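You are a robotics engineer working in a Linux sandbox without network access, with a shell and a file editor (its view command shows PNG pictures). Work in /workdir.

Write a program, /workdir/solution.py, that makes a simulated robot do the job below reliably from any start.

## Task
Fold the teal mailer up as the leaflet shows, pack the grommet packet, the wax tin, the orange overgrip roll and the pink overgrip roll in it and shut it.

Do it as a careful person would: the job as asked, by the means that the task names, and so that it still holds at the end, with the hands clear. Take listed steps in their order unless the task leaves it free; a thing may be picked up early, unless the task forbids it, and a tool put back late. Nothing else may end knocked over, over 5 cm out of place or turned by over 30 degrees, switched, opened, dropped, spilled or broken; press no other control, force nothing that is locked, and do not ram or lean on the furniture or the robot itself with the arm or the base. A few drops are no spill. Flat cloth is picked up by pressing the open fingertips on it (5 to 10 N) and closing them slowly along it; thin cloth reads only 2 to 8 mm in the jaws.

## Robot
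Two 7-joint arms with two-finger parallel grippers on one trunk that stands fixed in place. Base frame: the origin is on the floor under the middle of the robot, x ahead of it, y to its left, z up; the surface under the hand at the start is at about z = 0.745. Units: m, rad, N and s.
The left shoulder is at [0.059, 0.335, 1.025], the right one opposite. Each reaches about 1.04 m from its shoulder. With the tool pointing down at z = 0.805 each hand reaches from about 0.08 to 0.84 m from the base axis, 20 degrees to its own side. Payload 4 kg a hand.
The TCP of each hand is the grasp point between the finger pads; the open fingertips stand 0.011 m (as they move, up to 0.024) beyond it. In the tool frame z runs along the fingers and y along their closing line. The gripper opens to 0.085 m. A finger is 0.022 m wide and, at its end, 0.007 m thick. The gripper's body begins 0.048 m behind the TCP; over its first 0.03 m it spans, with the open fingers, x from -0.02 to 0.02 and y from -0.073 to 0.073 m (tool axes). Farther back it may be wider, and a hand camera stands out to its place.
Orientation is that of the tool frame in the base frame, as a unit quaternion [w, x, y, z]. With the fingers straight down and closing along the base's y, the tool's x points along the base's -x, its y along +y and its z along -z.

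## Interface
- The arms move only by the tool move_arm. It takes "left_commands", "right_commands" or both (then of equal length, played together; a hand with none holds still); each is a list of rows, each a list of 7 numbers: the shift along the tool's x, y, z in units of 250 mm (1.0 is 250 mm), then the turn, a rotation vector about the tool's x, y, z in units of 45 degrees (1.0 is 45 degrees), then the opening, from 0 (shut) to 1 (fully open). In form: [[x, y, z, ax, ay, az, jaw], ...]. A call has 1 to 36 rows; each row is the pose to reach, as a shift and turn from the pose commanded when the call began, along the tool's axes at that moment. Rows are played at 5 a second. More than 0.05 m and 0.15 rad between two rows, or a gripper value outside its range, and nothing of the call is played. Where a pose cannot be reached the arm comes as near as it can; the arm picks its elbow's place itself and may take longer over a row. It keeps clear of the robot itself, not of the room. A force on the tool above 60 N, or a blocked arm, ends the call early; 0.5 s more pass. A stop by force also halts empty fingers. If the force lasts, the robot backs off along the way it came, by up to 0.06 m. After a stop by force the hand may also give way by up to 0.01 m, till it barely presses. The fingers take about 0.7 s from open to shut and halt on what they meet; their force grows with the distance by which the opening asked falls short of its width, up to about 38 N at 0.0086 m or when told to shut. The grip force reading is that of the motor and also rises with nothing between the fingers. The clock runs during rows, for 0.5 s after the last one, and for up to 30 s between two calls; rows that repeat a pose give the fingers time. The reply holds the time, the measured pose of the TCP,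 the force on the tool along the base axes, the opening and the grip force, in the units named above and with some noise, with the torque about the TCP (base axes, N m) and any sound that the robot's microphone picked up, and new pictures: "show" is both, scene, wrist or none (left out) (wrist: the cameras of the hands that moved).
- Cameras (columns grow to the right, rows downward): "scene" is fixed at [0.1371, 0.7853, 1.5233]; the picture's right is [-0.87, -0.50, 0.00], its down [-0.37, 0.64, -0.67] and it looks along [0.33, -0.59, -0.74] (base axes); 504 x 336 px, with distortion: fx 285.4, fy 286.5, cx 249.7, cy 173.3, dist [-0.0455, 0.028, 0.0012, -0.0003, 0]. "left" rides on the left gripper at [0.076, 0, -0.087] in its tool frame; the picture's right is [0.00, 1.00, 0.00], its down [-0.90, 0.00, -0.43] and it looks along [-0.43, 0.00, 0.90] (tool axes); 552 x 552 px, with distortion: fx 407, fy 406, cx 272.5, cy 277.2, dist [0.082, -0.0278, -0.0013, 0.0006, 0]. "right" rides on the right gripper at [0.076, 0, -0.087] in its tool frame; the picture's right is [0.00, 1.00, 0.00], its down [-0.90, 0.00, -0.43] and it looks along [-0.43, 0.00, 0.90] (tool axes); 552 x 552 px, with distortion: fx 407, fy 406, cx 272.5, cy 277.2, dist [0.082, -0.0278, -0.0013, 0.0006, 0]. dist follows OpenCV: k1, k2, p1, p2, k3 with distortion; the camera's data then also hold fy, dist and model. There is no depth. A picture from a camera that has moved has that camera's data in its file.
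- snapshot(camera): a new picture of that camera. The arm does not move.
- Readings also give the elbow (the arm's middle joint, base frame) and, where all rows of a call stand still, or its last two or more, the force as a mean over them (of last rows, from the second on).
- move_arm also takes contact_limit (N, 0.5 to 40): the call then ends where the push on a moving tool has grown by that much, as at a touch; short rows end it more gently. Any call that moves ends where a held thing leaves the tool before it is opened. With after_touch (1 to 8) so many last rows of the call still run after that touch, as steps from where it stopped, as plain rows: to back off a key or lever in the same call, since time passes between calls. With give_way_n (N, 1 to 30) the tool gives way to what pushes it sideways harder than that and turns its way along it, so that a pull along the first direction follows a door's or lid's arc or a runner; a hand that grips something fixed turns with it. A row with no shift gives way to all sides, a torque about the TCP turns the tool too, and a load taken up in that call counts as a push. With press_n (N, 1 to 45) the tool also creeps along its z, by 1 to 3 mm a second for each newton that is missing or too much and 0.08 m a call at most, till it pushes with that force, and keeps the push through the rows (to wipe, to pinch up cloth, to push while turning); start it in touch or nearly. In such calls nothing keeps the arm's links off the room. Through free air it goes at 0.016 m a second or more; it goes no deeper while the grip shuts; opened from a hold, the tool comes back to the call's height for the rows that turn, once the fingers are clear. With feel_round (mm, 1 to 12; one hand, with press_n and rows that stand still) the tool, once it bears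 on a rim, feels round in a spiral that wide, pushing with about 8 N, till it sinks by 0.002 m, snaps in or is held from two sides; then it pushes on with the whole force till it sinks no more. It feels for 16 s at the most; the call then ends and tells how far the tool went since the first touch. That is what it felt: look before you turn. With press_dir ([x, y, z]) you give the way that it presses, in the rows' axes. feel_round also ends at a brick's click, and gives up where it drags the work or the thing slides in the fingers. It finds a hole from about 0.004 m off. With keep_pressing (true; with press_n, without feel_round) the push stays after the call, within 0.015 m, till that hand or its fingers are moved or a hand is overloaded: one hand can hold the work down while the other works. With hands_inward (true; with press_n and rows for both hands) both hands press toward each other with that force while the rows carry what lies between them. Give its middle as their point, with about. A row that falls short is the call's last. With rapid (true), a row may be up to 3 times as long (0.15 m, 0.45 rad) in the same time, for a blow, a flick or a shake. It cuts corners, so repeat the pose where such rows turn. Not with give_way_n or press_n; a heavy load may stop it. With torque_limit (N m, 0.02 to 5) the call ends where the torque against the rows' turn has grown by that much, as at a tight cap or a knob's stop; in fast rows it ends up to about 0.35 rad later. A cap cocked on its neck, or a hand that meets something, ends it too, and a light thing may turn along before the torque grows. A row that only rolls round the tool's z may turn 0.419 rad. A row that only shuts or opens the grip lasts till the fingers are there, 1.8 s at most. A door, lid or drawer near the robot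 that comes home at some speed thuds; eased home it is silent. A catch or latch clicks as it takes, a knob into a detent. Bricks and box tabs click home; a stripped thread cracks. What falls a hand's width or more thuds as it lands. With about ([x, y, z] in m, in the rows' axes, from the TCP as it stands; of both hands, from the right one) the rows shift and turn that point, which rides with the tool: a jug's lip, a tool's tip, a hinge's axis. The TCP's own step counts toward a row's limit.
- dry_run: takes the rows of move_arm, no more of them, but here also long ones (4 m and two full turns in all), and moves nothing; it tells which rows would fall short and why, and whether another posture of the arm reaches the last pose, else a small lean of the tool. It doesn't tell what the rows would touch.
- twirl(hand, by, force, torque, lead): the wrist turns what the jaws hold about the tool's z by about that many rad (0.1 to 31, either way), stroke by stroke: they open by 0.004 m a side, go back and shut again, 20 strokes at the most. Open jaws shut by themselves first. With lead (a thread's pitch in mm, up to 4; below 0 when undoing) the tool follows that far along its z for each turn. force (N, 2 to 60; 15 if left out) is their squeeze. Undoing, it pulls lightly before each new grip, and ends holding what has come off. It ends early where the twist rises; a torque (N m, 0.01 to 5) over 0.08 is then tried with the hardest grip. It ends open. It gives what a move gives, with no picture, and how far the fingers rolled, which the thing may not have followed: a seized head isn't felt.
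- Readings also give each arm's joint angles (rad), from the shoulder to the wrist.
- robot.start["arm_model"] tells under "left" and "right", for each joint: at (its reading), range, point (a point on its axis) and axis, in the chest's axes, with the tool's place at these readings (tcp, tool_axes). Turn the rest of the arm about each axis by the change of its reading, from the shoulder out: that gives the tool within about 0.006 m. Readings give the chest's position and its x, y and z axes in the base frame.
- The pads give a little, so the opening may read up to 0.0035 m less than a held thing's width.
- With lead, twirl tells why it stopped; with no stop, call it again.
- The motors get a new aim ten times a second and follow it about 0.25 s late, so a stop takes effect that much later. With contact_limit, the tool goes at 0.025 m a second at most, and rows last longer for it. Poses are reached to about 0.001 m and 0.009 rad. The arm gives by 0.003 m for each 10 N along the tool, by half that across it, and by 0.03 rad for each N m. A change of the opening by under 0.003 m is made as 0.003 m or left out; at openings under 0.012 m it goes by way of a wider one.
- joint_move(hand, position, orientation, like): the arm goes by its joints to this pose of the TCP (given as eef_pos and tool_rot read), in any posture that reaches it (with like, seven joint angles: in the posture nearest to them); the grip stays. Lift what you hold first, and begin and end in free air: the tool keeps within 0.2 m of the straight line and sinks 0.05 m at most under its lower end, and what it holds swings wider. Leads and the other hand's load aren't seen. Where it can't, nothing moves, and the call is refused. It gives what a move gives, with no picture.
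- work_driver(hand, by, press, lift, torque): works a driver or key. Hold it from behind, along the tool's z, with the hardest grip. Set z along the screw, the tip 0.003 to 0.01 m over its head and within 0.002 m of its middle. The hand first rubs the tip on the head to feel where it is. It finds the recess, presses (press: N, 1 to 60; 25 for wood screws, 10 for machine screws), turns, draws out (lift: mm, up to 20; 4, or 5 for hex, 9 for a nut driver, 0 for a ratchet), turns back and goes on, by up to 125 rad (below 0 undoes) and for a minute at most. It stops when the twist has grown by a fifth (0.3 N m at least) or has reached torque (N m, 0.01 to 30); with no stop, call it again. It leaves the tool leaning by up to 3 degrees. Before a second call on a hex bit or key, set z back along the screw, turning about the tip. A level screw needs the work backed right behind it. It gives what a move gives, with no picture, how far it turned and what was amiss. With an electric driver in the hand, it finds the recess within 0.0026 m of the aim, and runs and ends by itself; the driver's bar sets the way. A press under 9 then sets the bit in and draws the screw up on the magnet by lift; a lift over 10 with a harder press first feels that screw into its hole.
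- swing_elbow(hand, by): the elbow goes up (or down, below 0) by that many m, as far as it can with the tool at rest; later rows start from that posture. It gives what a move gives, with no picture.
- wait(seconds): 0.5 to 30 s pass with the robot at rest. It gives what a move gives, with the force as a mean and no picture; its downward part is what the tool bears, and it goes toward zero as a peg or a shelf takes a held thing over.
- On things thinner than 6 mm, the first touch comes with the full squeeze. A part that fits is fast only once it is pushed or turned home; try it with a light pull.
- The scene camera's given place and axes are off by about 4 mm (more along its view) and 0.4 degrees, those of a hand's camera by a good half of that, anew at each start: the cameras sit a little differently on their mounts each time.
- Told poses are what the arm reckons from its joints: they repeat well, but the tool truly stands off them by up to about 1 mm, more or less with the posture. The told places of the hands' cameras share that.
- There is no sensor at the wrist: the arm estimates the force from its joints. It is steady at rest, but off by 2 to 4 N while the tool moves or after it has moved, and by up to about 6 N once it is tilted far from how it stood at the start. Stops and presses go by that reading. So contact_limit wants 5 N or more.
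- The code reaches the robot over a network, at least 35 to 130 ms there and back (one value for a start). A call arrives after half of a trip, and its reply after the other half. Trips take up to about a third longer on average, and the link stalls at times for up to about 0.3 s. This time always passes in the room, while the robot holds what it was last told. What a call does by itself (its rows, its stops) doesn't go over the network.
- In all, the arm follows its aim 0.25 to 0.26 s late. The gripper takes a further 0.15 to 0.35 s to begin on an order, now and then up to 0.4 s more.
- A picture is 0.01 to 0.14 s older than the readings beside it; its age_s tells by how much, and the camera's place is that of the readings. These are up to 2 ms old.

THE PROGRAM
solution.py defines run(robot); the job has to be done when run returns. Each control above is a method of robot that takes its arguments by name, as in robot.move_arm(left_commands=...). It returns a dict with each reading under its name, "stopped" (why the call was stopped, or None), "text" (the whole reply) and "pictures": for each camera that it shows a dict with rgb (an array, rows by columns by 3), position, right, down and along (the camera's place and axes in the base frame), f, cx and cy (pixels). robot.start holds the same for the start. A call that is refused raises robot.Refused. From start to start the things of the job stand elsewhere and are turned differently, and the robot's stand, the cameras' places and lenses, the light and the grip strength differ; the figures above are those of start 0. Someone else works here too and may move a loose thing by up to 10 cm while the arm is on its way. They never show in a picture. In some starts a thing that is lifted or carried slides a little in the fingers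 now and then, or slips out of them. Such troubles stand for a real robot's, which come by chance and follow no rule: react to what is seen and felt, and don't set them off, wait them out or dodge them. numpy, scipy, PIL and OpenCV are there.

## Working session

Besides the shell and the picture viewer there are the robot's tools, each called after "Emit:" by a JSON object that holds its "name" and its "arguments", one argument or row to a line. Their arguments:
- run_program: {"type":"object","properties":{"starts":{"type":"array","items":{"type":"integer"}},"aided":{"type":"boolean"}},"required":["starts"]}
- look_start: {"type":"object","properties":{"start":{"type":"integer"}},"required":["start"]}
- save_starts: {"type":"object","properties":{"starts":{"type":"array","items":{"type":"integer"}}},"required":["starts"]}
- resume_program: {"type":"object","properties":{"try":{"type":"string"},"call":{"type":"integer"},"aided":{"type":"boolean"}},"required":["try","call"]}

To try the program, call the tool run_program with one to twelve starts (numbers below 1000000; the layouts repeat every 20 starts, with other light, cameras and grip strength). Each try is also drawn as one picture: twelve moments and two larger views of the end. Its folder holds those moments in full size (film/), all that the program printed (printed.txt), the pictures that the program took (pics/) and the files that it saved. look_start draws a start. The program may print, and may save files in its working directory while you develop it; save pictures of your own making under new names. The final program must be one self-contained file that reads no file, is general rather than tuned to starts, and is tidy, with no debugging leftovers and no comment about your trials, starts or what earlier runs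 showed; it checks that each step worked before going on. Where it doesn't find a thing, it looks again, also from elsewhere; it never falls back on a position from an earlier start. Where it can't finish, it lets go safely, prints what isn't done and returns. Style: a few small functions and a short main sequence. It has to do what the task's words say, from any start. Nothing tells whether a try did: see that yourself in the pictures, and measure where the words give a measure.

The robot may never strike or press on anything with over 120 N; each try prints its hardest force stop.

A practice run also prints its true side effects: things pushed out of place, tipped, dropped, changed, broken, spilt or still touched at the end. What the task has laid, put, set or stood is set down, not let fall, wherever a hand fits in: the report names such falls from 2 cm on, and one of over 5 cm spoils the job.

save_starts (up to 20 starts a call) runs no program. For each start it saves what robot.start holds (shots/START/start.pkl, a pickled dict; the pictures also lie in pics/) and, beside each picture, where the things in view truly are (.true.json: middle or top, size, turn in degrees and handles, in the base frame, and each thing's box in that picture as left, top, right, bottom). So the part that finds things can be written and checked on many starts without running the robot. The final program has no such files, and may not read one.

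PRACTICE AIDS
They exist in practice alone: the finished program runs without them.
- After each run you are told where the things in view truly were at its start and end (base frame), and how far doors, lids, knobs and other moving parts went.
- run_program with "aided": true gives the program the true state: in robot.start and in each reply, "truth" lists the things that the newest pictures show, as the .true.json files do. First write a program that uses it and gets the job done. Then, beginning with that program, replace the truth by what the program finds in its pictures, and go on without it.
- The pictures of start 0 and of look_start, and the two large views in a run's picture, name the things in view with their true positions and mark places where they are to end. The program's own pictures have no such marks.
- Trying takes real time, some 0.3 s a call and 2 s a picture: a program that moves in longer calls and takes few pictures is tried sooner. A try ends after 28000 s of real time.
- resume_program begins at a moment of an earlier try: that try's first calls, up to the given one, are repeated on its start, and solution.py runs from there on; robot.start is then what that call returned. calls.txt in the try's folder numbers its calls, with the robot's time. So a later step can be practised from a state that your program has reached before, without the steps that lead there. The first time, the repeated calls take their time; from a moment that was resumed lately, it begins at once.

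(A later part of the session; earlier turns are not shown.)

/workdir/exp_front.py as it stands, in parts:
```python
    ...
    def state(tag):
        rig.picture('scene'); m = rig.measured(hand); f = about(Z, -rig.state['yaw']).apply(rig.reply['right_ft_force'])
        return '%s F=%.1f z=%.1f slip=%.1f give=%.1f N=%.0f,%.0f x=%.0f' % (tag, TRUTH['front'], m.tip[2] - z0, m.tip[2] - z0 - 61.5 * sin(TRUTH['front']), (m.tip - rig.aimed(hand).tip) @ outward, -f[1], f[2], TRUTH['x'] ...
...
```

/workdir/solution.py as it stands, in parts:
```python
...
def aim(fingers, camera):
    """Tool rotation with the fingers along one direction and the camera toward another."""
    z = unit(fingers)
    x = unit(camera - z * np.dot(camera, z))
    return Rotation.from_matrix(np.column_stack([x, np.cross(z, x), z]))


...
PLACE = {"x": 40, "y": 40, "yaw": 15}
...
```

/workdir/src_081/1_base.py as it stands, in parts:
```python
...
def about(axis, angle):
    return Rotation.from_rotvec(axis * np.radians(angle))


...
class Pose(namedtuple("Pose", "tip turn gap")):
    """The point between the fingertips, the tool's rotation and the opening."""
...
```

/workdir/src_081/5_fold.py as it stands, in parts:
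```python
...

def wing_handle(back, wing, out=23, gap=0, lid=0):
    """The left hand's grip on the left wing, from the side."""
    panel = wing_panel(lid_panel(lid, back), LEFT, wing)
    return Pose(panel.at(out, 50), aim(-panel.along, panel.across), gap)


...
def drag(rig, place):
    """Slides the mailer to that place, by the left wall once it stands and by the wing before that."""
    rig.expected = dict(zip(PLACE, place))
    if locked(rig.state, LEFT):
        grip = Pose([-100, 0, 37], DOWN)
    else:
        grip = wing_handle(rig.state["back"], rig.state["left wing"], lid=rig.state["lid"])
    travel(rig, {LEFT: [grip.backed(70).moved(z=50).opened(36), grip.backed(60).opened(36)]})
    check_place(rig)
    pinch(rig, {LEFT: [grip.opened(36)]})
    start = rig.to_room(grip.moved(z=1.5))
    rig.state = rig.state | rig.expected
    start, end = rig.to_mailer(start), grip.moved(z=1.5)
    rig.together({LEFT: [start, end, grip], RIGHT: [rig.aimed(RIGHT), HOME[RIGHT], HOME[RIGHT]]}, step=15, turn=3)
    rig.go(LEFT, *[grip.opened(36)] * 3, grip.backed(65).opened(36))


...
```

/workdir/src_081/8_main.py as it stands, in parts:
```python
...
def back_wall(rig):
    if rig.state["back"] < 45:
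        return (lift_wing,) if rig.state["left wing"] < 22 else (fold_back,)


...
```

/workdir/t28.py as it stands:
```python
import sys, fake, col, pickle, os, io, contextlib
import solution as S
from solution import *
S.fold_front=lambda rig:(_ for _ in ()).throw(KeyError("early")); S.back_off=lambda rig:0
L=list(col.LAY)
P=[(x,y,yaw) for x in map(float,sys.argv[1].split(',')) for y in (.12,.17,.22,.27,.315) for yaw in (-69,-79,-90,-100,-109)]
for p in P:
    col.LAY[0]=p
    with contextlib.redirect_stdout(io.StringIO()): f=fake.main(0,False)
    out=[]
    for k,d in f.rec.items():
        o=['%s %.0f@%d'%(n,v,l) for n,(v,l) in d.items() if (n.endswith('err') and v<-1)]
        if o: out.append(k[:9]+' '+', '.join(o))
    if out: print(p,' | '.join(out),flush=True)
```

```bash
cd /workdir && python3 - <<'E'
p='src/8_main.py'; s=open(p).read()
old='''    if rig.state["back"] < 45:
        return (lift_wing,) if rig.state["left wing"] < 22 else (fold_back,)
'''
new='''    """The left arm can swing the lid only if the blank points about away from the robot, so one that doesn't is turned first."""
    x, y, yaw = (round(rig.state[name]) for name in PLACE)
    if rig.state["back"] >= 45:
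        return None
    if rig.state["left wing"] < 22:
        return (lift_wing,)
    return (fold_back,) if abs(yaw + 86 - (y - 230) / 7) < 19.5 else (drag, (x - 25, max(y + 10, 240), -85))
'''
assert old in s
open(p,'w').write(s.replace(old,new))
E
sh mk.sh; python3 - <<'E'
import col
print([round(w+86-(1000*y-230)/7,1) for x,y,w in col.LAY])
E
export OMP_NUM_THREADS=1; (timeout 560 python3 t28.py .356,.40 > /tmp/a.txt 2>&1 & timeout 560 python3 t28.py .43,.46 > /tmp/b.txt 2>&1; wait); cat /tmp/a.txt /tmp/b.txt; for n in 580 687 708 712 715 726 727 728 729 733; do echo $n $(sed -n ${n}p solution.py | cut -c1-120); done
```

```text
[6.1, -4.9, -5.6, 13.0, 2.1, 18.3, 18.0, -2.0, -10.9, -2.6, 9.7, -2.0, 1.9, -17.9, -1.0, -12.1, 0.9, -6.1, 6.0, -11.1]
(0.4, 0.315, -69) lift_wing rerr -13@687 | look rerr -66@580 | fold_back rerr -40@708
(0.4, 0.315, -109) drag(375, lerr -5@726
(0.43, 0.27, -69) lift_wing rerr -5@687
(0.43, 0.27, -109) drag(405, lerr -16@726
(0.43, 0.315, -69) lift_wing rerr -35@687 | look rerr -60@580 | fold_back rerr -35@708
(0.43, 0.315, -109) drag(405, lerr -50@728
(0.46, 0.22, -109) drag(435, lerr -33@726
(0.46, 0.27, -69) lift_wing rerr -28@687 | look rerr -91@0 | fold_back rerr -67@708
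(0.46, 0.27, -109) drag(435, lerr -36@726
(0.46, 0.315, -69) lift_wing rerr -58@687 | look rerr -51@0 | fold_back rerr -27@708
(0.46, 0.315, -79) lift_wing rerr -17@687 | look rerr -16@580
(0.46, 0.315, -100) drag(435, lerr -26@726
(0.46, 0.315, -109) drag(435, lerr -56@726
580 pictures = pictures_from(rig, {hand: pose.moved(aside) for hand, pose in HOME.items()})
687 arc = lift_flap(rig, LEFT, held, [-145.5, 210, 0], -X, tilt(0, 0, X), 48, 5.5)
708 travel(rig, {LEFT: [waiting.moved(z=90), waiting], RIGHT: above(held)})
712 rig.go(LEFT, *map(swung, np.linspace(start, 95, 20)))
715 rig.go(LEFT, *map(swung, [*range(100, 146, 5), *range(140, 69, -5)]))
726 travel(rig, {LEFT: [grip.backed(70).moved(z=50).opened(36), grip.backed(60).opened(36)]})
727 check_place(rig)
728 pinch(rig, {LEFT: [grip.opened(36)]})
729 start = rig.to_room(grip.moved(z=1.5))
733 rig.go(LEFT, NOTES.md lg old src_063 st1000.json st2180.json NOTES.md __pycache__ chain.py chk.py col.py dev.py dev_survey.py exp.py exp34.py exp_front.py fake.py final_074.py final_077.py final_081.py kin.py lg lib.py log.txt lq mk.sh off.py old p1.py picks.py pics res.py runs sheet.py shots solution.py src src_052 src_054 src_058 src_063 src_067 src_072 src_074 src_077 src_081 st1000.json st1000.py st2180.json start0 steps.py summ.py t1.py t10.py t11.py t12.py t13.py t14.py t2.py t20.py t21.py t22.py t23.py t24.py t25.py t26.py t27.py t28.py t3.py t4.py t5.py t6.py t7.py t8.py t9.py tab.py v vis.py 3, grip.backed(65).opened(36))
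```

```bash
cd /workdir && cat > exp_skew.py <<'E'


_bw = back_wall; SK = []
def back_wall(rig):
    s = rig.state
    if s["left wing"] >= 22 and not SK:
        SK.append(1)
        return (drag, (round(s['x'] - 6), round(s['y'] + 4), -69 if s['y'] < 200 else -106))
    return _bw(rig)
STOP = lambda rig: rig.state['front'] > 50
MAXSET = 3
E
cat src/*.py dev.py exp_skew.py > solution.py; cat lq; cat steps.py
```

```text
#!/bin/sh
# lq RUN PATTERN : terse log
W=500 N=900 /workdir/lg "$1" "$2" | sed -E 's/ q\[[^]]*\]//g; s/ (tilt|lbe|lfe|rbe|rfe)=[-0-9]*//g' | sed -E "s/ (${X:-zz})=[-0-9]*//g" | cut -c1-${C:-220} | tail -${T:-40}
import sys,glob,re
from collections import Counter
names={'lift_wing':'W','fold_back':'B','drag':'d','fold_front':'F','fold_ears':'E','stand_side':'S','raise_side':'R','pick_up':'p','fold_lid':'L','tuck_in':'T','reopen_lid':'O','press_lid':'P','back_off':'!'}
for run in sys.argv[1:]:
  for d in sorted(glob.glob(f'runs/{run}*')):
    seq='';cur=''
    for l in open(d+'/log.txt'):
        m=re.match(r'#\d+ (\w+):',l)
        if m and m[1] in names and (names[m[1]] not in cur): cur+=names[m[1]]
        if m and m[1]=='pick_up' and re.search(r' g[45]\d ',l) and False: cur+='.'
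        if l.startswith('==look'): seq+=cur+' '; cur=''
    print(d[5:].ljust(14),seq)
```

Emit:
{"name": "run_program", "arguments": {
  "starts": [5,10,8,19],
  "aided": true
}}

```text
start 5: the program ran to its end; ended at 193 s after 124 calls; force stops 0; side effects: none; picture: runs/081_start5/film.png
truly, at the start (base frame, m): teal mailer middle [0.362, 0.158, 0.746], turned -78.0 degrees; grommet packet middle [0.454, -0.179, 0.765], turned -18.0 degrees; teal mailer inside top [0.366, 0.159, 0.748], turned -78.0 degrees; wax tin middle [0.531, -0.21, 0.764], turned -22.0 degrees; orange overgrip roll middle [0.416, -0.271, 0.767], turned -22.0 degrees; pink overgrip roll middle [0.494, -0.303, 0.767], turned -2.0 degrees; teal mailer right lid wing middle [0.578, 0.086, 0.746], turned to 0.0 degrees (shut 90.0, open 0.0); teal mailer right back ear middle [0.483, 0.051, 0.746], turned to 0.0 degrees (shut 90.0, open 0.0); teal mailer lid middle [0.552, 0.199, 0.746], turned to 0.0 degrees (shut 90.0, open 0.0); teal mailer back wall middle [0.458, 0.179, 0.746], turned to -0.0 degrees (shut 90.0, open 0.0); teal mailer tuck flap middle [0.643, 0.218, 0.746], turned to -0.0 degrees (shut 90.0, open 0.0); teal mailer right outer wall middle [0.39, 0.026, 0.746], turned to 0.0 degrees (shut 90.0, open 0.0); teal mailer right wall top middle [0.397, -0.008, 0.746], turned to 0.0 degrees (shut 90.0, open 0.0); teal mailer left lid wing middle [0.529, 0.312, 0.746], turned to 0.0 degrees (shut 90.0, open 0.0); teal mailer right inner wall middle [0.404, -0.041, 0.746], turned to 0.0 degrees (shut 90.0, open 0.0); order board middle [0.474, -0.239, 0.749], turned -22.0 degrees
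truly, at the end (base frame, m): teal mailer middle [0.446, 0.309, 0.746], turned -81.0 degrees; teal mailer inside top [0.45, 0.31, 0.748], turned -81.0 degrees; pink overgrip roll middle [0.494, -0.303, 0.767], turned -2.0 degrees; teal mailer right lid wing middle [0.59, 0.214, 0.86], turned to 0.3 degrees (shut 90.0, open 0.0); teal mailer left lid wing middle [0.553, 0.442, 0.861], turned to 5.5 degrees (shut 90.0, open 0.0); teal mailer tuck flap middle [0.615, 0.335, 0.941], turned to 0.1 degrees (shut 90.0, open 0.0); teal mailer right front ear middle [0.388, 0.169, 0.775], turned to -0.8 degrees (shut 90.0, open 0.0); teal mailer left front ear middle [0.349, 0.426, 0.775], turned to -0.8 degrees (shut 90.0, open 0.0); teal mailer lid middle [0.572, 0.328, 0.859], turned to 0.5 degrees (shut 90.0, open 0.0); teal mailer front wall middle [0.369, 0.297, 0.776], turned to 68.7 degrees (shut 90.0, open 0.0); teal mailer right outer wall middle [0.466, 0.176, 0.747], turned to 0.0 degrees (shut 90.0, open 0.0); teal mailer right back ear middle [0.546, 0.193, 0.773], turned to -1.2 degrees (shut 90.0, open 0.0); teal mailer right wall top middle [0.471, 0.141, 0.747], turned to 0.1 degrees (shut 90.0, open 0.0); teal mailer left back ear middle [0.507, 0.45, 0.773], turned to -1.2 degrees (shut 90.0, open 0.0); teal mailer left outer wall middle [0.425, 0.443, 0.747], turned to 0.0 degrees (shut 90.0, open 0.0); teal mailer right inner wall middle [0.477, 0.107, 0.747], turned to 0.0 degrees (shut 90.0, open 0.0)
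truly, parts that move: teal mailer right lid wing turns from 90 (shut) to 0 (open) degrees: 0 at the start, 0 to 0.3 on the way, 0.3 at the end; teal mailer right back ear turns from 90 (shut) to 0 (open) degrees: 0 at the start, -1.2 to 0.6 on the way, -1.2 at the end; teal mailer lid turns from 90 (shut) to 0 (open) degrees: 0 at the start, -0.2 to 4.4 on the way, 0.5 at the end; teal mailer back wall turns from 90 (shut) to 0 (open) degrees: -0 at the start, -0 to 93.5 on the way, 61.2 at the end; teal mailer tuck flap turns from 90 (shut) to 0 (open) degrees: -0 at the start, -0 to 0.1 on the way, 0.1 at the end; teal mailer right outer wall turns from 90 (shut) to 0 (open) degrees: 0 at the start, 0 to 0.4 on the way, 0 at the end; teal mailer right wall top turns from 90 (shut) to 0 (open) degrees: 0 at the start, 0 to 0.1 on the way, 0.1 at the end; teal mailer left lid wing turns from 90 (shut) to 0 (open) degrees: 0 at the start, 0 to 78.4 on the way, 5.5 at the end

start 10: the program ran to its end; ended at 219 s after 125 calls; force stops 0; side effects: none; picture: runs/081_start10/film.png
truly, at the start (base frame, m): teal mailer middle [0.416, 0.162, 0.746], turned -86.0 degrees; grommet packet middle [0.487, -0.274, 0.765], turned -113.0 degrees; teal mailer inside top [0.42, 0.162, 0.748], turned -86.0 degrees; wax tin middle [0.449, -0.349, 0.764], turned -117.0 degrees; orange overgrip roll middle [0.397, -0.229, 0.767], turned -117.0 degrees; pink overgrip roll middle [0.36, -0.304, 0.767], turned -97.0 degrees; teal mailer right back ear middle [0.52, 0.038, 0.746], turned to 0.0 degrees (shut 90.0, open 0.0); teal mailer back wall middle [0.514, 0.168, 0.746], turned to -0.0 degrees (shut 90.0, open 0.0); teal mailer right lid wing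 middle [0.619, 0.058, 0.746], turned to 0.0 degrees (shut 90.0, open 0.0); order board middle [0.425, -0.29, 0.749], turned -117.0 degrees; teal mailer lid middle [0.61, 0.174, 0.746], turned to 0.0 degrees (shut 90.0, open 0.0); teal mailer right outer wall middle [0.424, 0.027, 0.746], turned to 0.0 degrees (shut 90.0, open 0.0); teal mailer right wall top middle [0.426, -0.008, 0.746], turned to 0.0 degrees (shut 90.0, open 0.0); red scrap tray middle [0.541, -0.525, 0.759], turned -90.0 degrees; teal mailer right inner wall middle [0.428, -0.042, 0.746], turned to 0.0 degrees (shut 90.0, open 0.0); teal mailer tuck flap middle [0.702, 0.179, 0.746], turned to -0.0 degrees (shut 90.0, open 0.0)
truly, at the end (base frame, m): teal mailer middle [0.448, 0.306, 0.746], turned -81.0 degrees; grommet packet middle [0.487, -0.274, 0.765], turned -113.0 degrees; teal mailer inside top [0.452, 0.307, 0.748], turned -81.0 degrees; wax tin middle [0.449, -0.349, 0.764], turned -117.0 degrees; orange overgrip roll middle [0.397, -0.229, 0.767], turned -117.0 degrees; pink overgrip roll middle [0.36, -0.304, 0.767], turned -97.0 degrees; teal mailer right lid wing middle [0.594, 0.213, 0.86], turned to 0.3 degrees (shut 90.0, open 0.0); teal mailer left lid wing middle [0.555, 0.441, 0.861], turned to 5.3 degrees (shut 90.0, open 0.0); teal mailer right front ear middle [0.392, 0.165, 0.774], turned to -0.8 degrees (shut 90.0, open 0.0); teal mailer tuck flap middle [0.619, 0.334, 0.939], turned to 0.1 degrees (shut 90.0, open 0.0); teal mailer left front ear middle [0.349, 0.421, 0.774], turned to -0.8 degrees (shut 90.0, open 0.0); teal mailer lid middle [0.575, 0.327, 0.858], turned to 0.7 degrees (shut 90.0, open 0.0); teal mailer front wall middle [0.371, 0.293, 0.776],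 turned to 68.4 degrees (shut 90.0, open 0.0); teal mailer right outer wall middle [0.469, 0.173, 0.747], turned to 0.0 degrees (shut 90.0, open 0.0); teal mailer right back ear middle [0.55, 0.191, 0.772], turned to -1.2 degrees (shut 90.0, open 0.0); teal mailer right wall top middle [0.475, 0.138, 0.747], turned to 0.0 degrees (shut 90.0, open 0.0)
truly, parts that move: teal mailer right back ear turns from 90 (shut) to 0 (open) degrees: 0 at the start, -1.3 to 0.6 on the way, -1.2 at the end; teal mailer back wall turns from 90 (shut) to 0 (open) degrees: -0 at the start, -0.1 to 95.2 on the way, 60.5 at the end; teal mailer right lid wing turns from 90 (shut) to 0 (open) degrees: 0 at the start, 0 to 0.3 on the way, 0.3 at the end; teal mailer lid turns from 90 (shut) to 0 (open) degrees: 0 at the start, -0.2 to 6.4 on the way, 0.7 at the end; teal mailer right outer wall turns from 90 (shut) to 0 (open) degrees: 0 at the start, 0 to 0.6 on the way, 0 at the end; teal mailer right wall top turns from 90 (shut) to 0 (open) degrees: 0 at the start, 0 to 0 on the way, 0 at the end; teal mailer right inner wall turns from 90 (shut) to 0 (open) degrees: 0 at the start, 0 to 0 on the way, 0 at the end; teal mailer tuck flap turns from 90 (shut) to 0 (open) degrees: -0 at the start, -0 to 0.2 on the way, 0.1 at the end

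start 8: the program ran to its end; ended at 200 s after 124 calls; force stops 0; side effects: none; picture: runs/081_start8/film.png
truly, at the start (base frame, m): teal mailer middle [0.361, 0.313, 0.746], turned -85.0 degrees; grommet packet middle [0.426, -0.178, 0.765], turned -134.0 degrees; teal mailer inside top [0.365, 0.313, 0.748], turned -85.0 degrees; wax tin middle [0.363, -0.234, 0.764], turned -138.0 degrees; orange overgrip roll middle [0.359, -0.104, 0.767], turned -138.0 degrees; pink overgrip roll middle [0.296, -0.16, 0.767], turned -118.0 degrees; order board middle [0.362, -0.17, 0.749], turned -138.0 degrees; teal mailer back wall middle [0.459, 0.321, 0.746], turned to -0.0 degrees (shut 90.0, open 0.0); red scrap tray middle [0.491, -0.425, 0.759], turned -90.0 degrees; teal mailer right back ear middle [0.468, 0.191, 0.746], turned to 0.0 degrees (shut 90.0, open 0.0); teal mailer lid middle [0.555, 0.329, 0.746], turned to 0.0 degrees (shut 90.0, open 0.0); teal mailer right lid wing middle [0.566, 0.214, 0.746], turned to 0.0 degrees (shut 90.0, open 0.0); teal mailer right outer wall middle [0.372, 0.178, 0.746], turned to 0.0 degrees (shut 90.0, open 0.0); teal mailer right wall top middle [0.375, 0.143, 0.746], turned to 0.0 degrees (shut 90.0, open 0.0); teal mailer left back ear middle [0.446, 0.45, 0.746], turned to 0.0 degrees (shut 90.0, open 0.0); teal mailer left lid wing middle [0.547, 0.444, 0.746], turned to 0.0 degrees (shut 90.0, open 0.0)
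truly, at the end (base frame, m): teal mailer middle [0.447, 0.31, 0.746], turned -80.0 degrees; grommet packet middle [0.426, -0.178, 0.765], turned -134.0 degrees; teal mailer inside top [0.451, 0.31, 0.748], turned -80.0 degrees; orange overgrip roll middle [0.359, -0.104, 0.767], turned -138.0 degrees; pink overgrip roll middle [0.296, -0.16, 0.767], turned -118.0 degrees; teal mailer left lid wing middle [0.552, 0.444, 0.861], turned to 6.9 degrees (shut 90.0, open 0.0); teal mailer right lid wing middle [0.593, 0.217, 0.86], turned to 0.3 degrees (shut 90.0, open 0.0); teal mailer tuck flap middle [0.617, 0.338, 0.94], turned to 0.2 degrees (shut 90.0, open 0.0); teal mailer right front ear middle [0.391, 0.169, 0.774], turned to -0.8 degrees (shut 90.0, open 0.0); teal mailer left front ear middle [0.348, 0.425, 0.774], turned to -0.8 degrees (shut 90.0, open 0.0); teal mailer lid middle [0.573, 0.331, 0.859], turned to 0.7 degrees (shut 90.0, open 0.0); teal mailer front wall middle [0.37, 0.297, 0.776], turned to 68.3 degrees (shut 90.0, open 0.0); teal mailer right outer wall middle [0.469, 0.176, 0.747], turned to 0.0 degrees (shut 90.0, open 0.0); teal mailer right back ear middle [0.549, 0.195, 0.773], turned to -1.2 degrees (shut 90.0, open 0.0); teal mailer right wall top middle [0.475, 0.142, 0.747], turned to 0.0 degrees (shut 90.0, open 0.0); teal mailer left back ear middle [0.506, 0.451, 0.773], turned to -1.1 degrees (shut 90.0, open 0.0)
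truly, parts that move: teal mailer back wall turns from 90 (shut) to 0 (open) degrees: -0 at the start, -0.1 to 93.7 on the way, 60.9 at the end; teal mailer right back ear turns from 90 (shut) to 0 (open) degrees: 0 at the start, -1.2 to 0.7 on the way, -1.2 at the end; teal mailer lid turns from 90 (shut) to 0 (open) degrees: 0 at the start, -0.1 to 3.6 on the way, 0.7 at the end; teal mailer right lid wing turns from 90 (shut) to 0 (open) degrees: 0 at the start, 0 to 0.3 on the way, 0.3 at the end; teal mailer right outer wall turns from 90 (shut) to 0 (open) degrees: 0 at the start, 0 to 0.5 on the way, 0 at the end; teal mailer right wall top turns from 90 (shut) to 0 (open) degrees: 0 at the start, 0 to 0.1 on the way, 0 at the end; teal mailer left back ear turns from 90 (shut) to 0 (open) degrees: 0 at the start, -1.1 to 0.1 on the way, -1.1 at the end; teal mailer left lid wing turns from 90 (shut) to 0 (open) degrees: 0 at the start, 0 to 81.1 on the way, 6.9 at the end

start 19: the program ran to its end; ended at 112 s after 78 calls; force stops 0; side effects: none; picture: runs/081_start19/film.png
truly, at the start (base frame, m): teal mailer middle [0.457, 0.238, 0.746], turned -96.0 degrees; grommet packet middle [0.406, -0.124, 0.765], turned 13.0 degrees; teal mailer inside top [0.461, 0.238, 0.748], turned -96.0 degrees; wax tin middle [0.489, -0.11, 0.764], turned 9.0 degrees; orange overgrip roll middle [0.422, -0.222, 0.767], turned 9.0 degrees; pink overgrip roll middle [0.505, -0.209, 0.767], turned 29.0 degrees; teal mailer back wall middle [0.555, 0.228, 0.746], turned to -0.0 degrees (shut 90.0, open 0.0); order board middle [0.455, -0.164, 0.749], turned 9.0 degrees; teal mailer front wall middle [0.36, 0.249, 0.746], turned to 0.0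 degrees (shut 90.0, open 0.0); teal mailer left outer wall middle [0.471, 0.373, 0.746], turned to 0.0 degrees (shut 90.0, open 0.0); teal mailer left back ear middle [0.567, 0.357, 0.746], turned to 0.0 degrees (shut 90.0, open 0.0); teal mailer right outer wall middle [0.443, 0.104, 0.746], turned to 0.0 degrees (shut 90.0, open 0.0); teal mailer left wall top middle [0.475, 0.407, 0.746], turned to 0.0 degrees (shut 90.0, open 0.0); teal mailer right back ear middle [0.54, 0.099, 0.746], turned to 0.0 degrees (shut 90.0, open 0.0); teal mailer left front ear middle [0.375, 0.378, 0.746], turned to -0.0 degrees (shut 90.0, open 0.0); teal mailer lid middle [0.651, 0.218, 0.746], turned to 0.0 degrees (shut 90.0, open 0.0)
truly, at the end (base frame, m): teal mailer middle [0.453, 0.242, 0.747], turned -106.0 degrees; grommet packet middle [0.406, -0.124, 0.765], turned 13.0 degrees; teal mailer inside top [0.457, 0.241, 0.748], turned -106.0 degrees; wax tin middle [0.489, -0.11, 0.764], turned 9.0 degrees; orange overgrip roll middle [0.422, -0.222, 0.767], turned 9.0 degrees; teal mailer right outer wall middle [0.417, 0.113, 0.747], turned to 0.2 degrees (shut 90.0, open 0.0); teal mailer right wall top middle [0.407, 0.079, 0.747], turned to 0.0 degrees (shut 90.0, open 0.0); teal mailer right front ear middle [0.325, 0.144, 0.747], turned to 0.6 degrees (shut 90.0, open 0.0); teal mailer right inner wall middle [0.398, 0.046, 0.747], turned to 0.0 degrees (shut 90.0, open 0.0); teal mailer left front ear middle [0.396, 0.394, 0.747], turned to 0.0 degrees (shut 90.0, open 0.0); teal mailer front wall middle [0.359, 0.269, 0.747], turned to 0.0 degrees (shut 90.0, open 0.0); teal mailer right back ear middle [0.511, 0.091, 0.747], turned to 0.5 degrees (shut 90.0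, open 0.0); teal mailer left outer wall middle [0.49, 0.372, 0.747], turned to 0.0 degrees (shut 90.0, open 0.0); teal mailer left wall top middle [0.5, 0.406, 0.747], turned to -0.0 degrees (shut 90.0, open 0.0); teal mailer left inner wall middle [0.509, 0.439, 0.747], turned to -0.0 degrees (shut 90.0, open 0.0); teal mailer back wall middle [0.548, 0.216, 0.747], turned to -0.0 degrees (shut 90.0, open 0.0)
truly, parts that move: teal mailer back wall turns from 90 (shut) to 0 (open) degrees: -0 at the start, -0.1 to -0 on the way, -0 at the end; teal mailer front wall turns from 90 (shut) to 0 (open) degrees: 0 at the start, 0 to 0 on the way, 0 at the end; teal mailer left outer wall turns from 90 (shut) to 0 (open) degrees: 0 at the start, 0 to 0 on the way, 0 at the end; teal mailer left back ear turns from 90 (shut) to 0 (open) degrees: 0 at the start, 0 to 0.1 on the way, 0.1 at the end; teal mailer right outer wall turns from 90 (shut) to 0 (open) degrees: 0 at the start, 0 to 0.2 on the way, 0.2 at the end; teal mailer left wall top turns from 90 (shut) to 0 (open) degrees: 0 at the start, 0 to 0 on the way, -0 at the end; teal mailer right back ear turns from 90 (shut) to 0 (open) degrees: 0 at the start, 0 to 0.5 on the way, 0.5 at the end; teal mailer left front ear turns from 90 (shut) to 0 (open) degrees: -0 at the start, -0 to -0 on the way, 0 at the end
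Setback in 'drag': a pose was out of reach.
Setback in 'drag': a pose was out of reach.
Setback in 'drag': a pose was out of reach.
```

```bash
cd /workdir && python3 steps.py 081; cp src/5_fold.py /tmp/5_fold.py; for SL in 20 -20; do python3 - $SL <<'E'
import sys
s=open('/tmp/5_fold.py').read()
old='''        grip = wing_handle(rig.state["back"], rig.state["left wing"], lid=rig.state["lid"])
'''
new='''        grip = wing_handle(rig.state["back"], rig.state["left wing"], lid=rig.state["lid"])
        grip = Pose(grip.tip, grip.turn * about(Y, %s if rig.state["back"] < 20 else 0))
'''%sys.argv[1]
open('src/5_fold.py','w').write(s.replace(old,new))
E
sh mk.sh; echo == $SL; export OMP_NUM_THREADS=1; (timeout 560 python3 t28.py .356,.40 > /tmp/a.txt 2>&1 & timeout 560 python3 t28.py .43,.46 > /tmp/b.txt 2>&1; wait); cat /tmp/a.txt /tmp/b.txt; done
```

```text
081_start10    W d d B d F 
081_start19    W d d! d! d! 
081_start5     W d d B d F 
081_start8     W d d B d F 
== 20
(0.4, 0.315, -69) lift_wing rerr -13@687 | look rerr -66@580 | fold_back rerr -40@708
(0.43, 0.27, -69) lift_wing rerr -5@687
(0.43, 0.315, -69) lift_wing rerr -35@687 | look rerr -60@580 | fold_back rerr -35@708
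(0.46, 0.27, -69) lift_wing rerr -28@687 | look rerr -91@0 | fold_back rerr -67@708
(0.46, 0.315, -69) lift_wing rerr -58@687 | look rerr -51@0 | fold_back rerr -27@708
(0.46, 0.315, -79) lift_wing rerr -17@687 | look rerr -16@580
== -20
(0.356, 0.22, -109) drag(331, lerr -39@727
(0.356, 0.27, -100) drag(331, lerr -29@727
(0.356, 0.27, -109) drag(331, lerr -58@727
(0.356, 0.315, -100) drag(331, lerr -52@727
(0.356, 0.315, -109) drag(331, lerr -76@727
(0.4, 0.22, -109) drag(375, lerr -79@727
(0.4, 0.27, -100) drag(375, lerr -66@727
(0.4, 0.27, -109) drag(375, lerr -96@727
(0.4, 0.315, -69) lift_wing rerr -13@687 | look rerr -66@580 | fold_back rerr -40@708
(0.4, 0.315, -100) look lerr -2@580 | drag(375, lerr -87@727
(0.4, 0.315, -109) look lerr -2@580 | drag(375, lerr -113@727
(0.43, 0.22, -109) drag(405, lerr -106@727
(0.43, 0.27, -69) lift_wing rerr -5@687
(0.43, 0.27, -100) drag(405, lerr -91@727
(0.43, 0.27, -109) drag(405, lerr -124@727
(0.43, 0.315, -69) lift_wing rerr -35@687 | look rerr -60@580 | fold_back rerr -35@708
(0.43, 0.315, -100) look lerr -24@580 | drag(405, lerr -112@727
(0.43, 0.315, -109) look lerr -24@580 | drag(405, lerr -145@727
(0.46, 0.12, -69) drag(435, lerr -10@734
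(0.46, 0.12, -79) drag(435, lerr -10@734
(0.46, 0.17, -69) drag(435, lerr -10@734
(0.46, 0.22, -109) drag(435, lerr -189@729
(0.46, 0.27, -69) lift_wing rerr -28@687 | look rerr -91@0 | fold_back rerr -67@708
(0.46, 0.27, -100) look lerr -21@580 | drag(435, lerr -118@727
(0.46, 0.27, -109) look lerr -21@580 | drag(435, lerr -294@727
(0.46, 0.315, -69) lift_wing rerr -58@687 | look rerr -51@0 | fold_back rerr -27@708
(0.46, 0.315, -79) lift_wing rerr -17@687 | look rerr -16@580
(0.46, 0.315, -100) look lerr -47@580 | drag(435, lerr -150@727
(0.46, 0.315, -109) look lerr -47@580 | drag(435, lerr -166@727
```

```bash
cd /workdir && grep -E "drag|pinch|==look" runs/081_start5/log.txt | cut -c1-200 | head -30
```

```text
==look #40 t=54 cpu=0.4 TRUE x=362 y=158 yaw=-78 | ERR x+2.4 y+0.2 yaw+0.1 lW+36.0
#41 drag:726 L[-160  180   51] d[-0.9  0.3 -0.1] g36 F[0 1 2]
#45 pinch:633 L[-113  180   18] d[-1.7  0.9  2.3] g36 F[-4  4  7]
#46 pinch:635 L[-111  179   16] d[-0.  -0.1  0.1] g3 F[0 4 2]
#47 drag:732 L[-111  179   16] d[0.2 0.1 0.1] g3 F[1 3 1] R[122 -56 299] d[-0.1  0.  -0.4] g0 F[-2  0 -1]
#48 drag:733 L[-164  179   54] d[-0.6 -0.3  0.2] g36 F[1 2 2]
==look #53 t=74 cpu=0.4 TRUE x=357 y=162 yaw=-69 lW=37 | ERR x+1.9 y+0.2 yaw+0.1
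#54 drag:726 L[-160  179   51] d[-0.3 -0.6 -0.2] g37 F[2 3 2]
#58 pinch:633 L[-112  181   18] d[-1.4  1.1  2.1] g38 F[-5  4  9]
#59 pinch:635 L[-111  180   16] d[0.3 0.2 0.1] g3 F[1 4 2]
#60 drag:732 L[-111  179   16] d[-0.1 -0.5  0.2] g3 F[0 2 2] R[121 -56 300] d[-0.7  0.1  0.3] g0 F[ 2 -1  0]
#61 drag:733 L[-164  179   54] d[-0.7 -0.5  0.4] g36 F[1 3 0]
==look #66 t=95 cpu=0.4 TRUE x=333 y=241 yaw=-85 lW=36 rfe=1 | ERR x+2.0 y-0.6 yaw+0.0
#75 pinch:633 L[-109  179   19] d[ 0.1 -0.5  1.2] g38 F[-2  4  4] Rhold F[13 -9 38]
#76 pinch:635 L[-110  179   18] d[-0.1 -0.4  0.4] g3 F[-3  4  2] Rhold F[14 -9 37]
==look #87 t=135 cpu=0.4 TRUE x=338 y=227 yaw=-77 L=1 lbe=-1 lW=6 rfe=1 | ERR x+1.6 y-0.6 yaw+0.2 B+62.2
#88 drag:726 L[-175  110  106] d[-0.3 -0.8  0.4] g37 F[2 5 3]
#92 pinch:633 L[-115  117  103] d[-0.1  0.2 -0. ] g37 F[-1  5  4]
#93 pinch:635 L[-115  117  103] d[0.2 0.7 0.1] g3 F[0 4 4]
#94 drag:732 L[-115  117  103] d[0.3 0.3 0.4] g3 F[1 3 3] R[121 -56 299] d[-0.3 -0.1  0.2] g0 F[ 0 -3 -4]
#95 drag:733 L[-181  110  107] d[-0.7 -0.1  0.5] g36 F[1 5 3]
==look #100 t=154 cpu=0.4 TRUE x=445 y=309 yaw=-81 B=61 lbe=-1 lW=6 rbe=-1 rfe=1 | ERR x+2.1 y-0.9 yaw-0.2
==look #124 t=193 cpu=0.4 TRUE x=446 y=309 yaw=-81 B=61 F=69 lbe=-1 lfe=-1 lW=6 rbe=-1 rfe=-1 | ERR x+2.0 y-0.4 yaw-0.2
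```

```bash
cd /workdir && python3 - <<'E'
s=open('/tmp/5_fold.py').read()
old='''    else:
        grip = wing_handle(rig.state["back"], rig.state["left wing"], lid=rig.state["lid"])
'''
new='''    elif rig.state["back"] > 20:
        grip = wing_handle(rig.state["back"], rig.state["left wing"], lid=rig.state["lid"])
    else:
        grip = wing_handle(rig.state["back"], rig.state["left wing"] + 6, 26, slant=20)
'''
assert old in s
s=s.replace(old,new)
s=s.replace("def wing_handle(back, wing, out=23, gap=0, lid=0):","def wing_handle(back, wing, out=23, gap=0, lid=0, slant=0):")
s=s.replace("aim(-panel.along, panel.across), gap)","aim(-panel.along, panel.across) * about(Y, slant), gap)")
open('src/5_fold.py','w').write(s)
E
sh mk.sh; diff src_081/5_fold.py src/5_fold.py;  export OMP_NUM_THREADS=1; (timeout 560 python3 t28.py .356,.40 > /tmp/a.txt 2>&1 & timeout 560 python3 t28.py .43,.46 > /tmp/b.txt 2>&1; wait); cat /tmp/a.txt /tmp/b.txt; cat src/*.py dev.py exp_skew.py > solution.py
```

```text
42c42
< def wing_handle(back, wing, out=23, gap=0, lid=0):
---
> def wing_handle(back, wing, out=23, gap=0, lid=0, slant=0):
45c45
<     return Pose(panel.at(out, 50), aim(-panel.along, panel.across), gap)
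---
>     return Pose(panel.at(out, 50), aim(-panel.along, panel.across) * about(Y, slant), gap)
73c73
<     else:
---
>     elif rig.state["back"] > 20:
74a75,76
>     else:
>         grip = wing_handle(rig.state["back"], rig.state["left wing"] + 6, 26, slant=20)
(0.4, 0.315, -69) lift_wing rerr -13@687 | look rerr -66@580 | fold_back rerr -40@708
(0.43, 0.27, -69) lift_wing rerr -5@687
(0.43, 0.315, -69) lift_wing rerr -35@687 | look rerr -60@580 | fold_back rerr -35@708
(0.46, 0.27, -69) lift_wing rerr -28@687 | look rerr -91@0 | fold_back rerr -67@708
(0.46, 0.315, -69) lift_wing rerr -58@687 | look rerr -51@0 | fold_back rerr -27@708
(0.46, 0.315, -79) lift_wing rerr -17@687 | look rerr -16@580
```

Emit:
{"name": "run_program", "arguments": {
  "starts": [19,10],
  "aided": true
}}

```text
start 19: the program ran to its end; ended at 192 s after 124 calls; force stops 0; side effects: none; picture: runs/082_start19/film.png
truly, at the start (base frame, m): teal mailer middle [0.457, 0.238, 0.746], turned -96.0 degrees; grommet packet middle [0.406, -0.124, 0.765], turned 13.0 degrees; teal mailer inside top [0.461, 0.238, 0.748], turned -96.0 degrees; wax tin middle [0.489, -0.11, 0.764], turned 9.0 degrees; orange overgrip roll middle [0.422, -0.222, 0.767], turned 9.0 degrees; pink overgrip roll middle [0.505, -0.209, 0.767], turned 29.0 degrees; teal mailer back wall middle [0.555, 0.228, 0.746], turned to -0.0 degrees (shut 90.0, open 0.0); order board middle [0.455, -0.164, 0.749], turned 9.0 degrees; teal mailer front wall middle [0.36, 0.249, 0.746], turned to 0.0 degrees (shut 90.0, open 0.0); teal mailer left outer wall middle [0.471, 0.373, 0.746], turned to 0.0 degrees (shut 90.0, open 0.0); teal mailer left back ear middle [0.567, 0.357, 0.746],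 turned to 0.0 degrees (shut 90.0, open 0.0); teal mailer right outer wall middle [0.443, 0.104, 0.746], turned to 0.0 degrees (shut 90.0, open 0.0); teal mailer left wall top middle [0.475, 0.407, 0.746], turned to 0.0 degrees (shut 90.0, open 0.0); teal mailer right back ear middle [0.54, 0.099, 0.746], turned to 0.0 degrees (shut 90.0, open 0.0); teal mailer left front ear middle [0.375, 0.378, 0.746], turned to -0.0 degrees (shut 90.0, open 0.0); teal mailer lid middle [0.651, 0.218, 0.746], turned to 0.0 degrees (shut 90.0, open 0.0)
truly, at the end (base frame, m): teal mailer middle [0.446, 0.308, 0.746], turned -81.0 degrees; grommet packet middle [0.406, -0.124, 0.765], turned 13.0 degrees; teal mailer inside top [0.45, 0.309, 0.748], turned -81.0 degrees; orange overgrip roll middle [0.422, -0.222, 0.767], turned 9.0 degrees; teal mailer right lid wing middle [0.593, 0.215, 0.86], turned to 0.5 degrees (shut 90.0, open 0.0); teal mailer left lid wing middle [0.553, 0.443, 0.861], turned to 6.2 degrees (shut 90.0, open 0.0); teal mailer right front ear middle [0.39, 0.167, 0.774], turned to -0.9 degrees (shut 90.0, open 0.0); teal mailer tuck flap middle [0.618, 0.336, 0.939], turned to 0.1 degrees (shut 90.0, open 0.0); teal mailer left front ear middle [0.348, 0.423, 0.774], turned to -0.9 degrees (shut 90.0, open 0.0); teal mailer lid middle [0.574, 0.329, 0.858], turned to 0.4 degrees (shut 90.0, open 0.0); teal mailer front wall middle [0.369, 0.295, 0.776], turned to 68.2 degrees (shut 90.0, open 0.0); teal mailer right outer wall middle [0.468, 0.175, 0.747], turned to 0.0 degrees (shut 90.0, open 0.0); teal mailer right back ear middle [0.548, 0.193, 0.773], turned to -1.2 degrees (shut 90.0, open 0.0); teal mailer right wall top middle [0.474, 0.14, 0.747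], turned to 0.0 degrees (shut 90.0, open 0.0); teal mailer left outer wall middle [0.424, 0.441, 0.747], turned to 0.0 degrees (shut 90.0, open 0.0); teal mailer left back ear middle [0.506, 0.449, 0.773], turned to -1.2 degrees (shut 90.0, open 0.0)
truly, parts that move: teal mailer back wall turns from 90 (shut) to 0 (open) degrees: -0 at the start, -0.1 to 95.6 on the way, 60.5 at the end; teal mailer front wall turns from 90 (shut) to 0 (open) degrees: 0 at the start, 0 to 87.6 on the way, 68.2 at the end; teal mailer left outer wall turns from 90 (shut) to 0 (open) degrees: 0 at the start, 0 to 0.7 on the way, 0 at the end; teal mailer left back ear turns from 90 (shut) to 0 (open) degrees: 0 at the start, -1.3 to 0.1 on the way, -1.2 at the end; teal mailer right outer wall turns from 90 (shut) to 0 (open) degrees: 0 at the start, 0 to 0.7 on the way, 0 at the end; teal mailer left wall top turns from 90 (shut) to 0 (open) degrees: 0 at the start, 0 to 0 on the way, 0 at the end; teal mailer right back ear turns from 90 (shut) to 0 (open) degrees: 0 at the start, -1.3 to 0.7 on the way, -1.2 at the end; teal mailer left front ear turns from 90 (shut) to 0 (open) degrees: -0 at the start, -0.9 to 0.7 on the way, -0.9 at the end

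start 10: the program ran to its end; ended at 223 s after 124 calls; force stops 0; side effects: none; picture: runs/082_start10/film.png
truly, at the start (base frame, m): teal mailer middle [0.416, 0.162, 0.746], turned -86.0 degrees; grommet packet middle [0.487, -0.274, 0.765], turned -113.0 degrees; teal mailer inside top [0.42, 0.162, 0.748], turned -86.0 degrees; wax tin middle [0.449, -0.349, 0.764], turned -117.0 degrees; orange overgrip roll middle [0.397, -0.229, 0.767], turned -117.0 degrees; pink overgrip roll middle [0.36, -0.304, 0.767], turned -97.0 degrees; teal mailer right back ear middle [0.52, 0.038, 0.746], turned to 0.0 degrees (shut 90.0, open 0.0); teal mailer back wall middle [0.514, 0.168, 0.746], turned to -0.0 degrees (shut 90.0, open 0.0); teal mailer right lid wing middle [0.619, 0.058, 0.746], turned to 0.0 degrees (shut 90.0, open 0.0); order board middle [0.425, -0.29, 0.749], turned -117.0 degrees; teal mailer lid middle [0.61, 0.174, 0.746], turned to 0.0 degrees (shut 90.0, open 0.0); teal mailer right outer wall middle [0.424, 0.027, 0.746], turned to 0.0 degrees (shut 90.0, open 0.0); teal mailer right wall top middle [0.426, -0.008, 0.746], turned to 0.0 degrees (shut 90.0, open 0.0); red scrap tray middle [0.541, -0.525, 0.759], turned -90.0 degrees; teal mailer right inner wall middle [0.428, -0.042, 0.746], turned to 0.0 degrees (shut 90.0, open 0.0); teal mailer tuck flap middle [0.702, 0.179, 0.746], turned to -0.0 degrees (shut 90.0, open 0.0)
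truly, at the end (base frame, m): teal mailer middle [0.449, 0.306, 0.746], turned -81.0 degrees; grommet packet middle [0.487, -0.274, 0.765], turned -113.0 degrees; teal mailer inside top [0.453, 0.307, 0.748], turned -81.0 degrees; wax tin middle [0.449, -0.349, 0.764], turned -117.0 degrees; orange overgrip roll middle [0.397, -0.229, 0.767], turned -117.0 degrees; pink overgrip roll middle [0.36, -0.304, 0.767], turned -97.0 degrees; teal mailer right lid wing middle [0.597, 0.213, 0.859], turned to 0.3 degrees (shut 90.0, open 0.0); teal mailer left lid wing middle [0.558, 0.441, 0.86], turned to 5.1 degrees (shut 90.0, open 0.0); teal mailer right front ear middle [0.392, 0.165, 0.774], turned to -0.9 degrees (shut 90.0, open 0.0); teal mailer left front ear middle [0.351, 0.422, 0.774], turned to -0.9 degrees (shut 90.0, open 0.0); teal mailer tuck flap middle [0.623, 0.334, 0.938], turned to 0.1 degrees (shut 90.0, open 0.0); teal mailer lid middle [0.578, 0.327, 0.857], turned to 0.4 degrees (shut 90.0, open 0.0); teal mailer front wall middle [0.372, 0.293, 0.776], turned to 68.2 degrees (shut 90.0, open 0.0); teal mailer right outer wall middle [0.47, 0.173, 0.747], turned to 0.0 degrees (shut 90.0, open 0.0); teal mailer right back ear middle [0.551, 0.191, 0.772], turned to -1.2 degrees (shut 90.0, open 0.0); teal mailer right wall top middle [0.476, 0.138, 0.747], turned to -0.0 degrees (shut 90.0, open 0.0)
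truly, parts that move: teal mailer right back ear turns from 90 (shut) to 0 (open) degrees: 0 at the start, -1.3 to 0.4 on the way, -1.2 at the end; teal mailer back wall turns from 90 (shut) to 0 (open) degrees: -0 at the start, -0.1 to 95.3 on the way, 59.7 at the end; teal mailer right lid wing turns from 90 (shut) to 0 (open) degrees: 0 at the start, 0 to 0.3 on the way, 0.3 at the end; teal mailer lid turns from 90 (shut) to 0 (open) degrees: 0 at the start, -0.2 to 7 on the way, 0.4 at the end; teal mailer right outer wall turns from 90 (shut) to 0 (open) degrees: 0 at the start, 0 to 0.6 on the way, 0 at the end; teal mailer right wall top turns from 90 (shut) to 0 (open) degrees: 0 at the start, 0 to 0 on the way, -0 at the end; teal mailer right inner wall turns from 90 (shut) to 0 (open) degrees: 0 at the start, 0 to 0 on the way, 0 at the end; teal mailer tuck flap turns from 90 (shut) to 0 (open) degrees: -0 at the start, -0 to 0.1 on the way, 0.1 at the end
```

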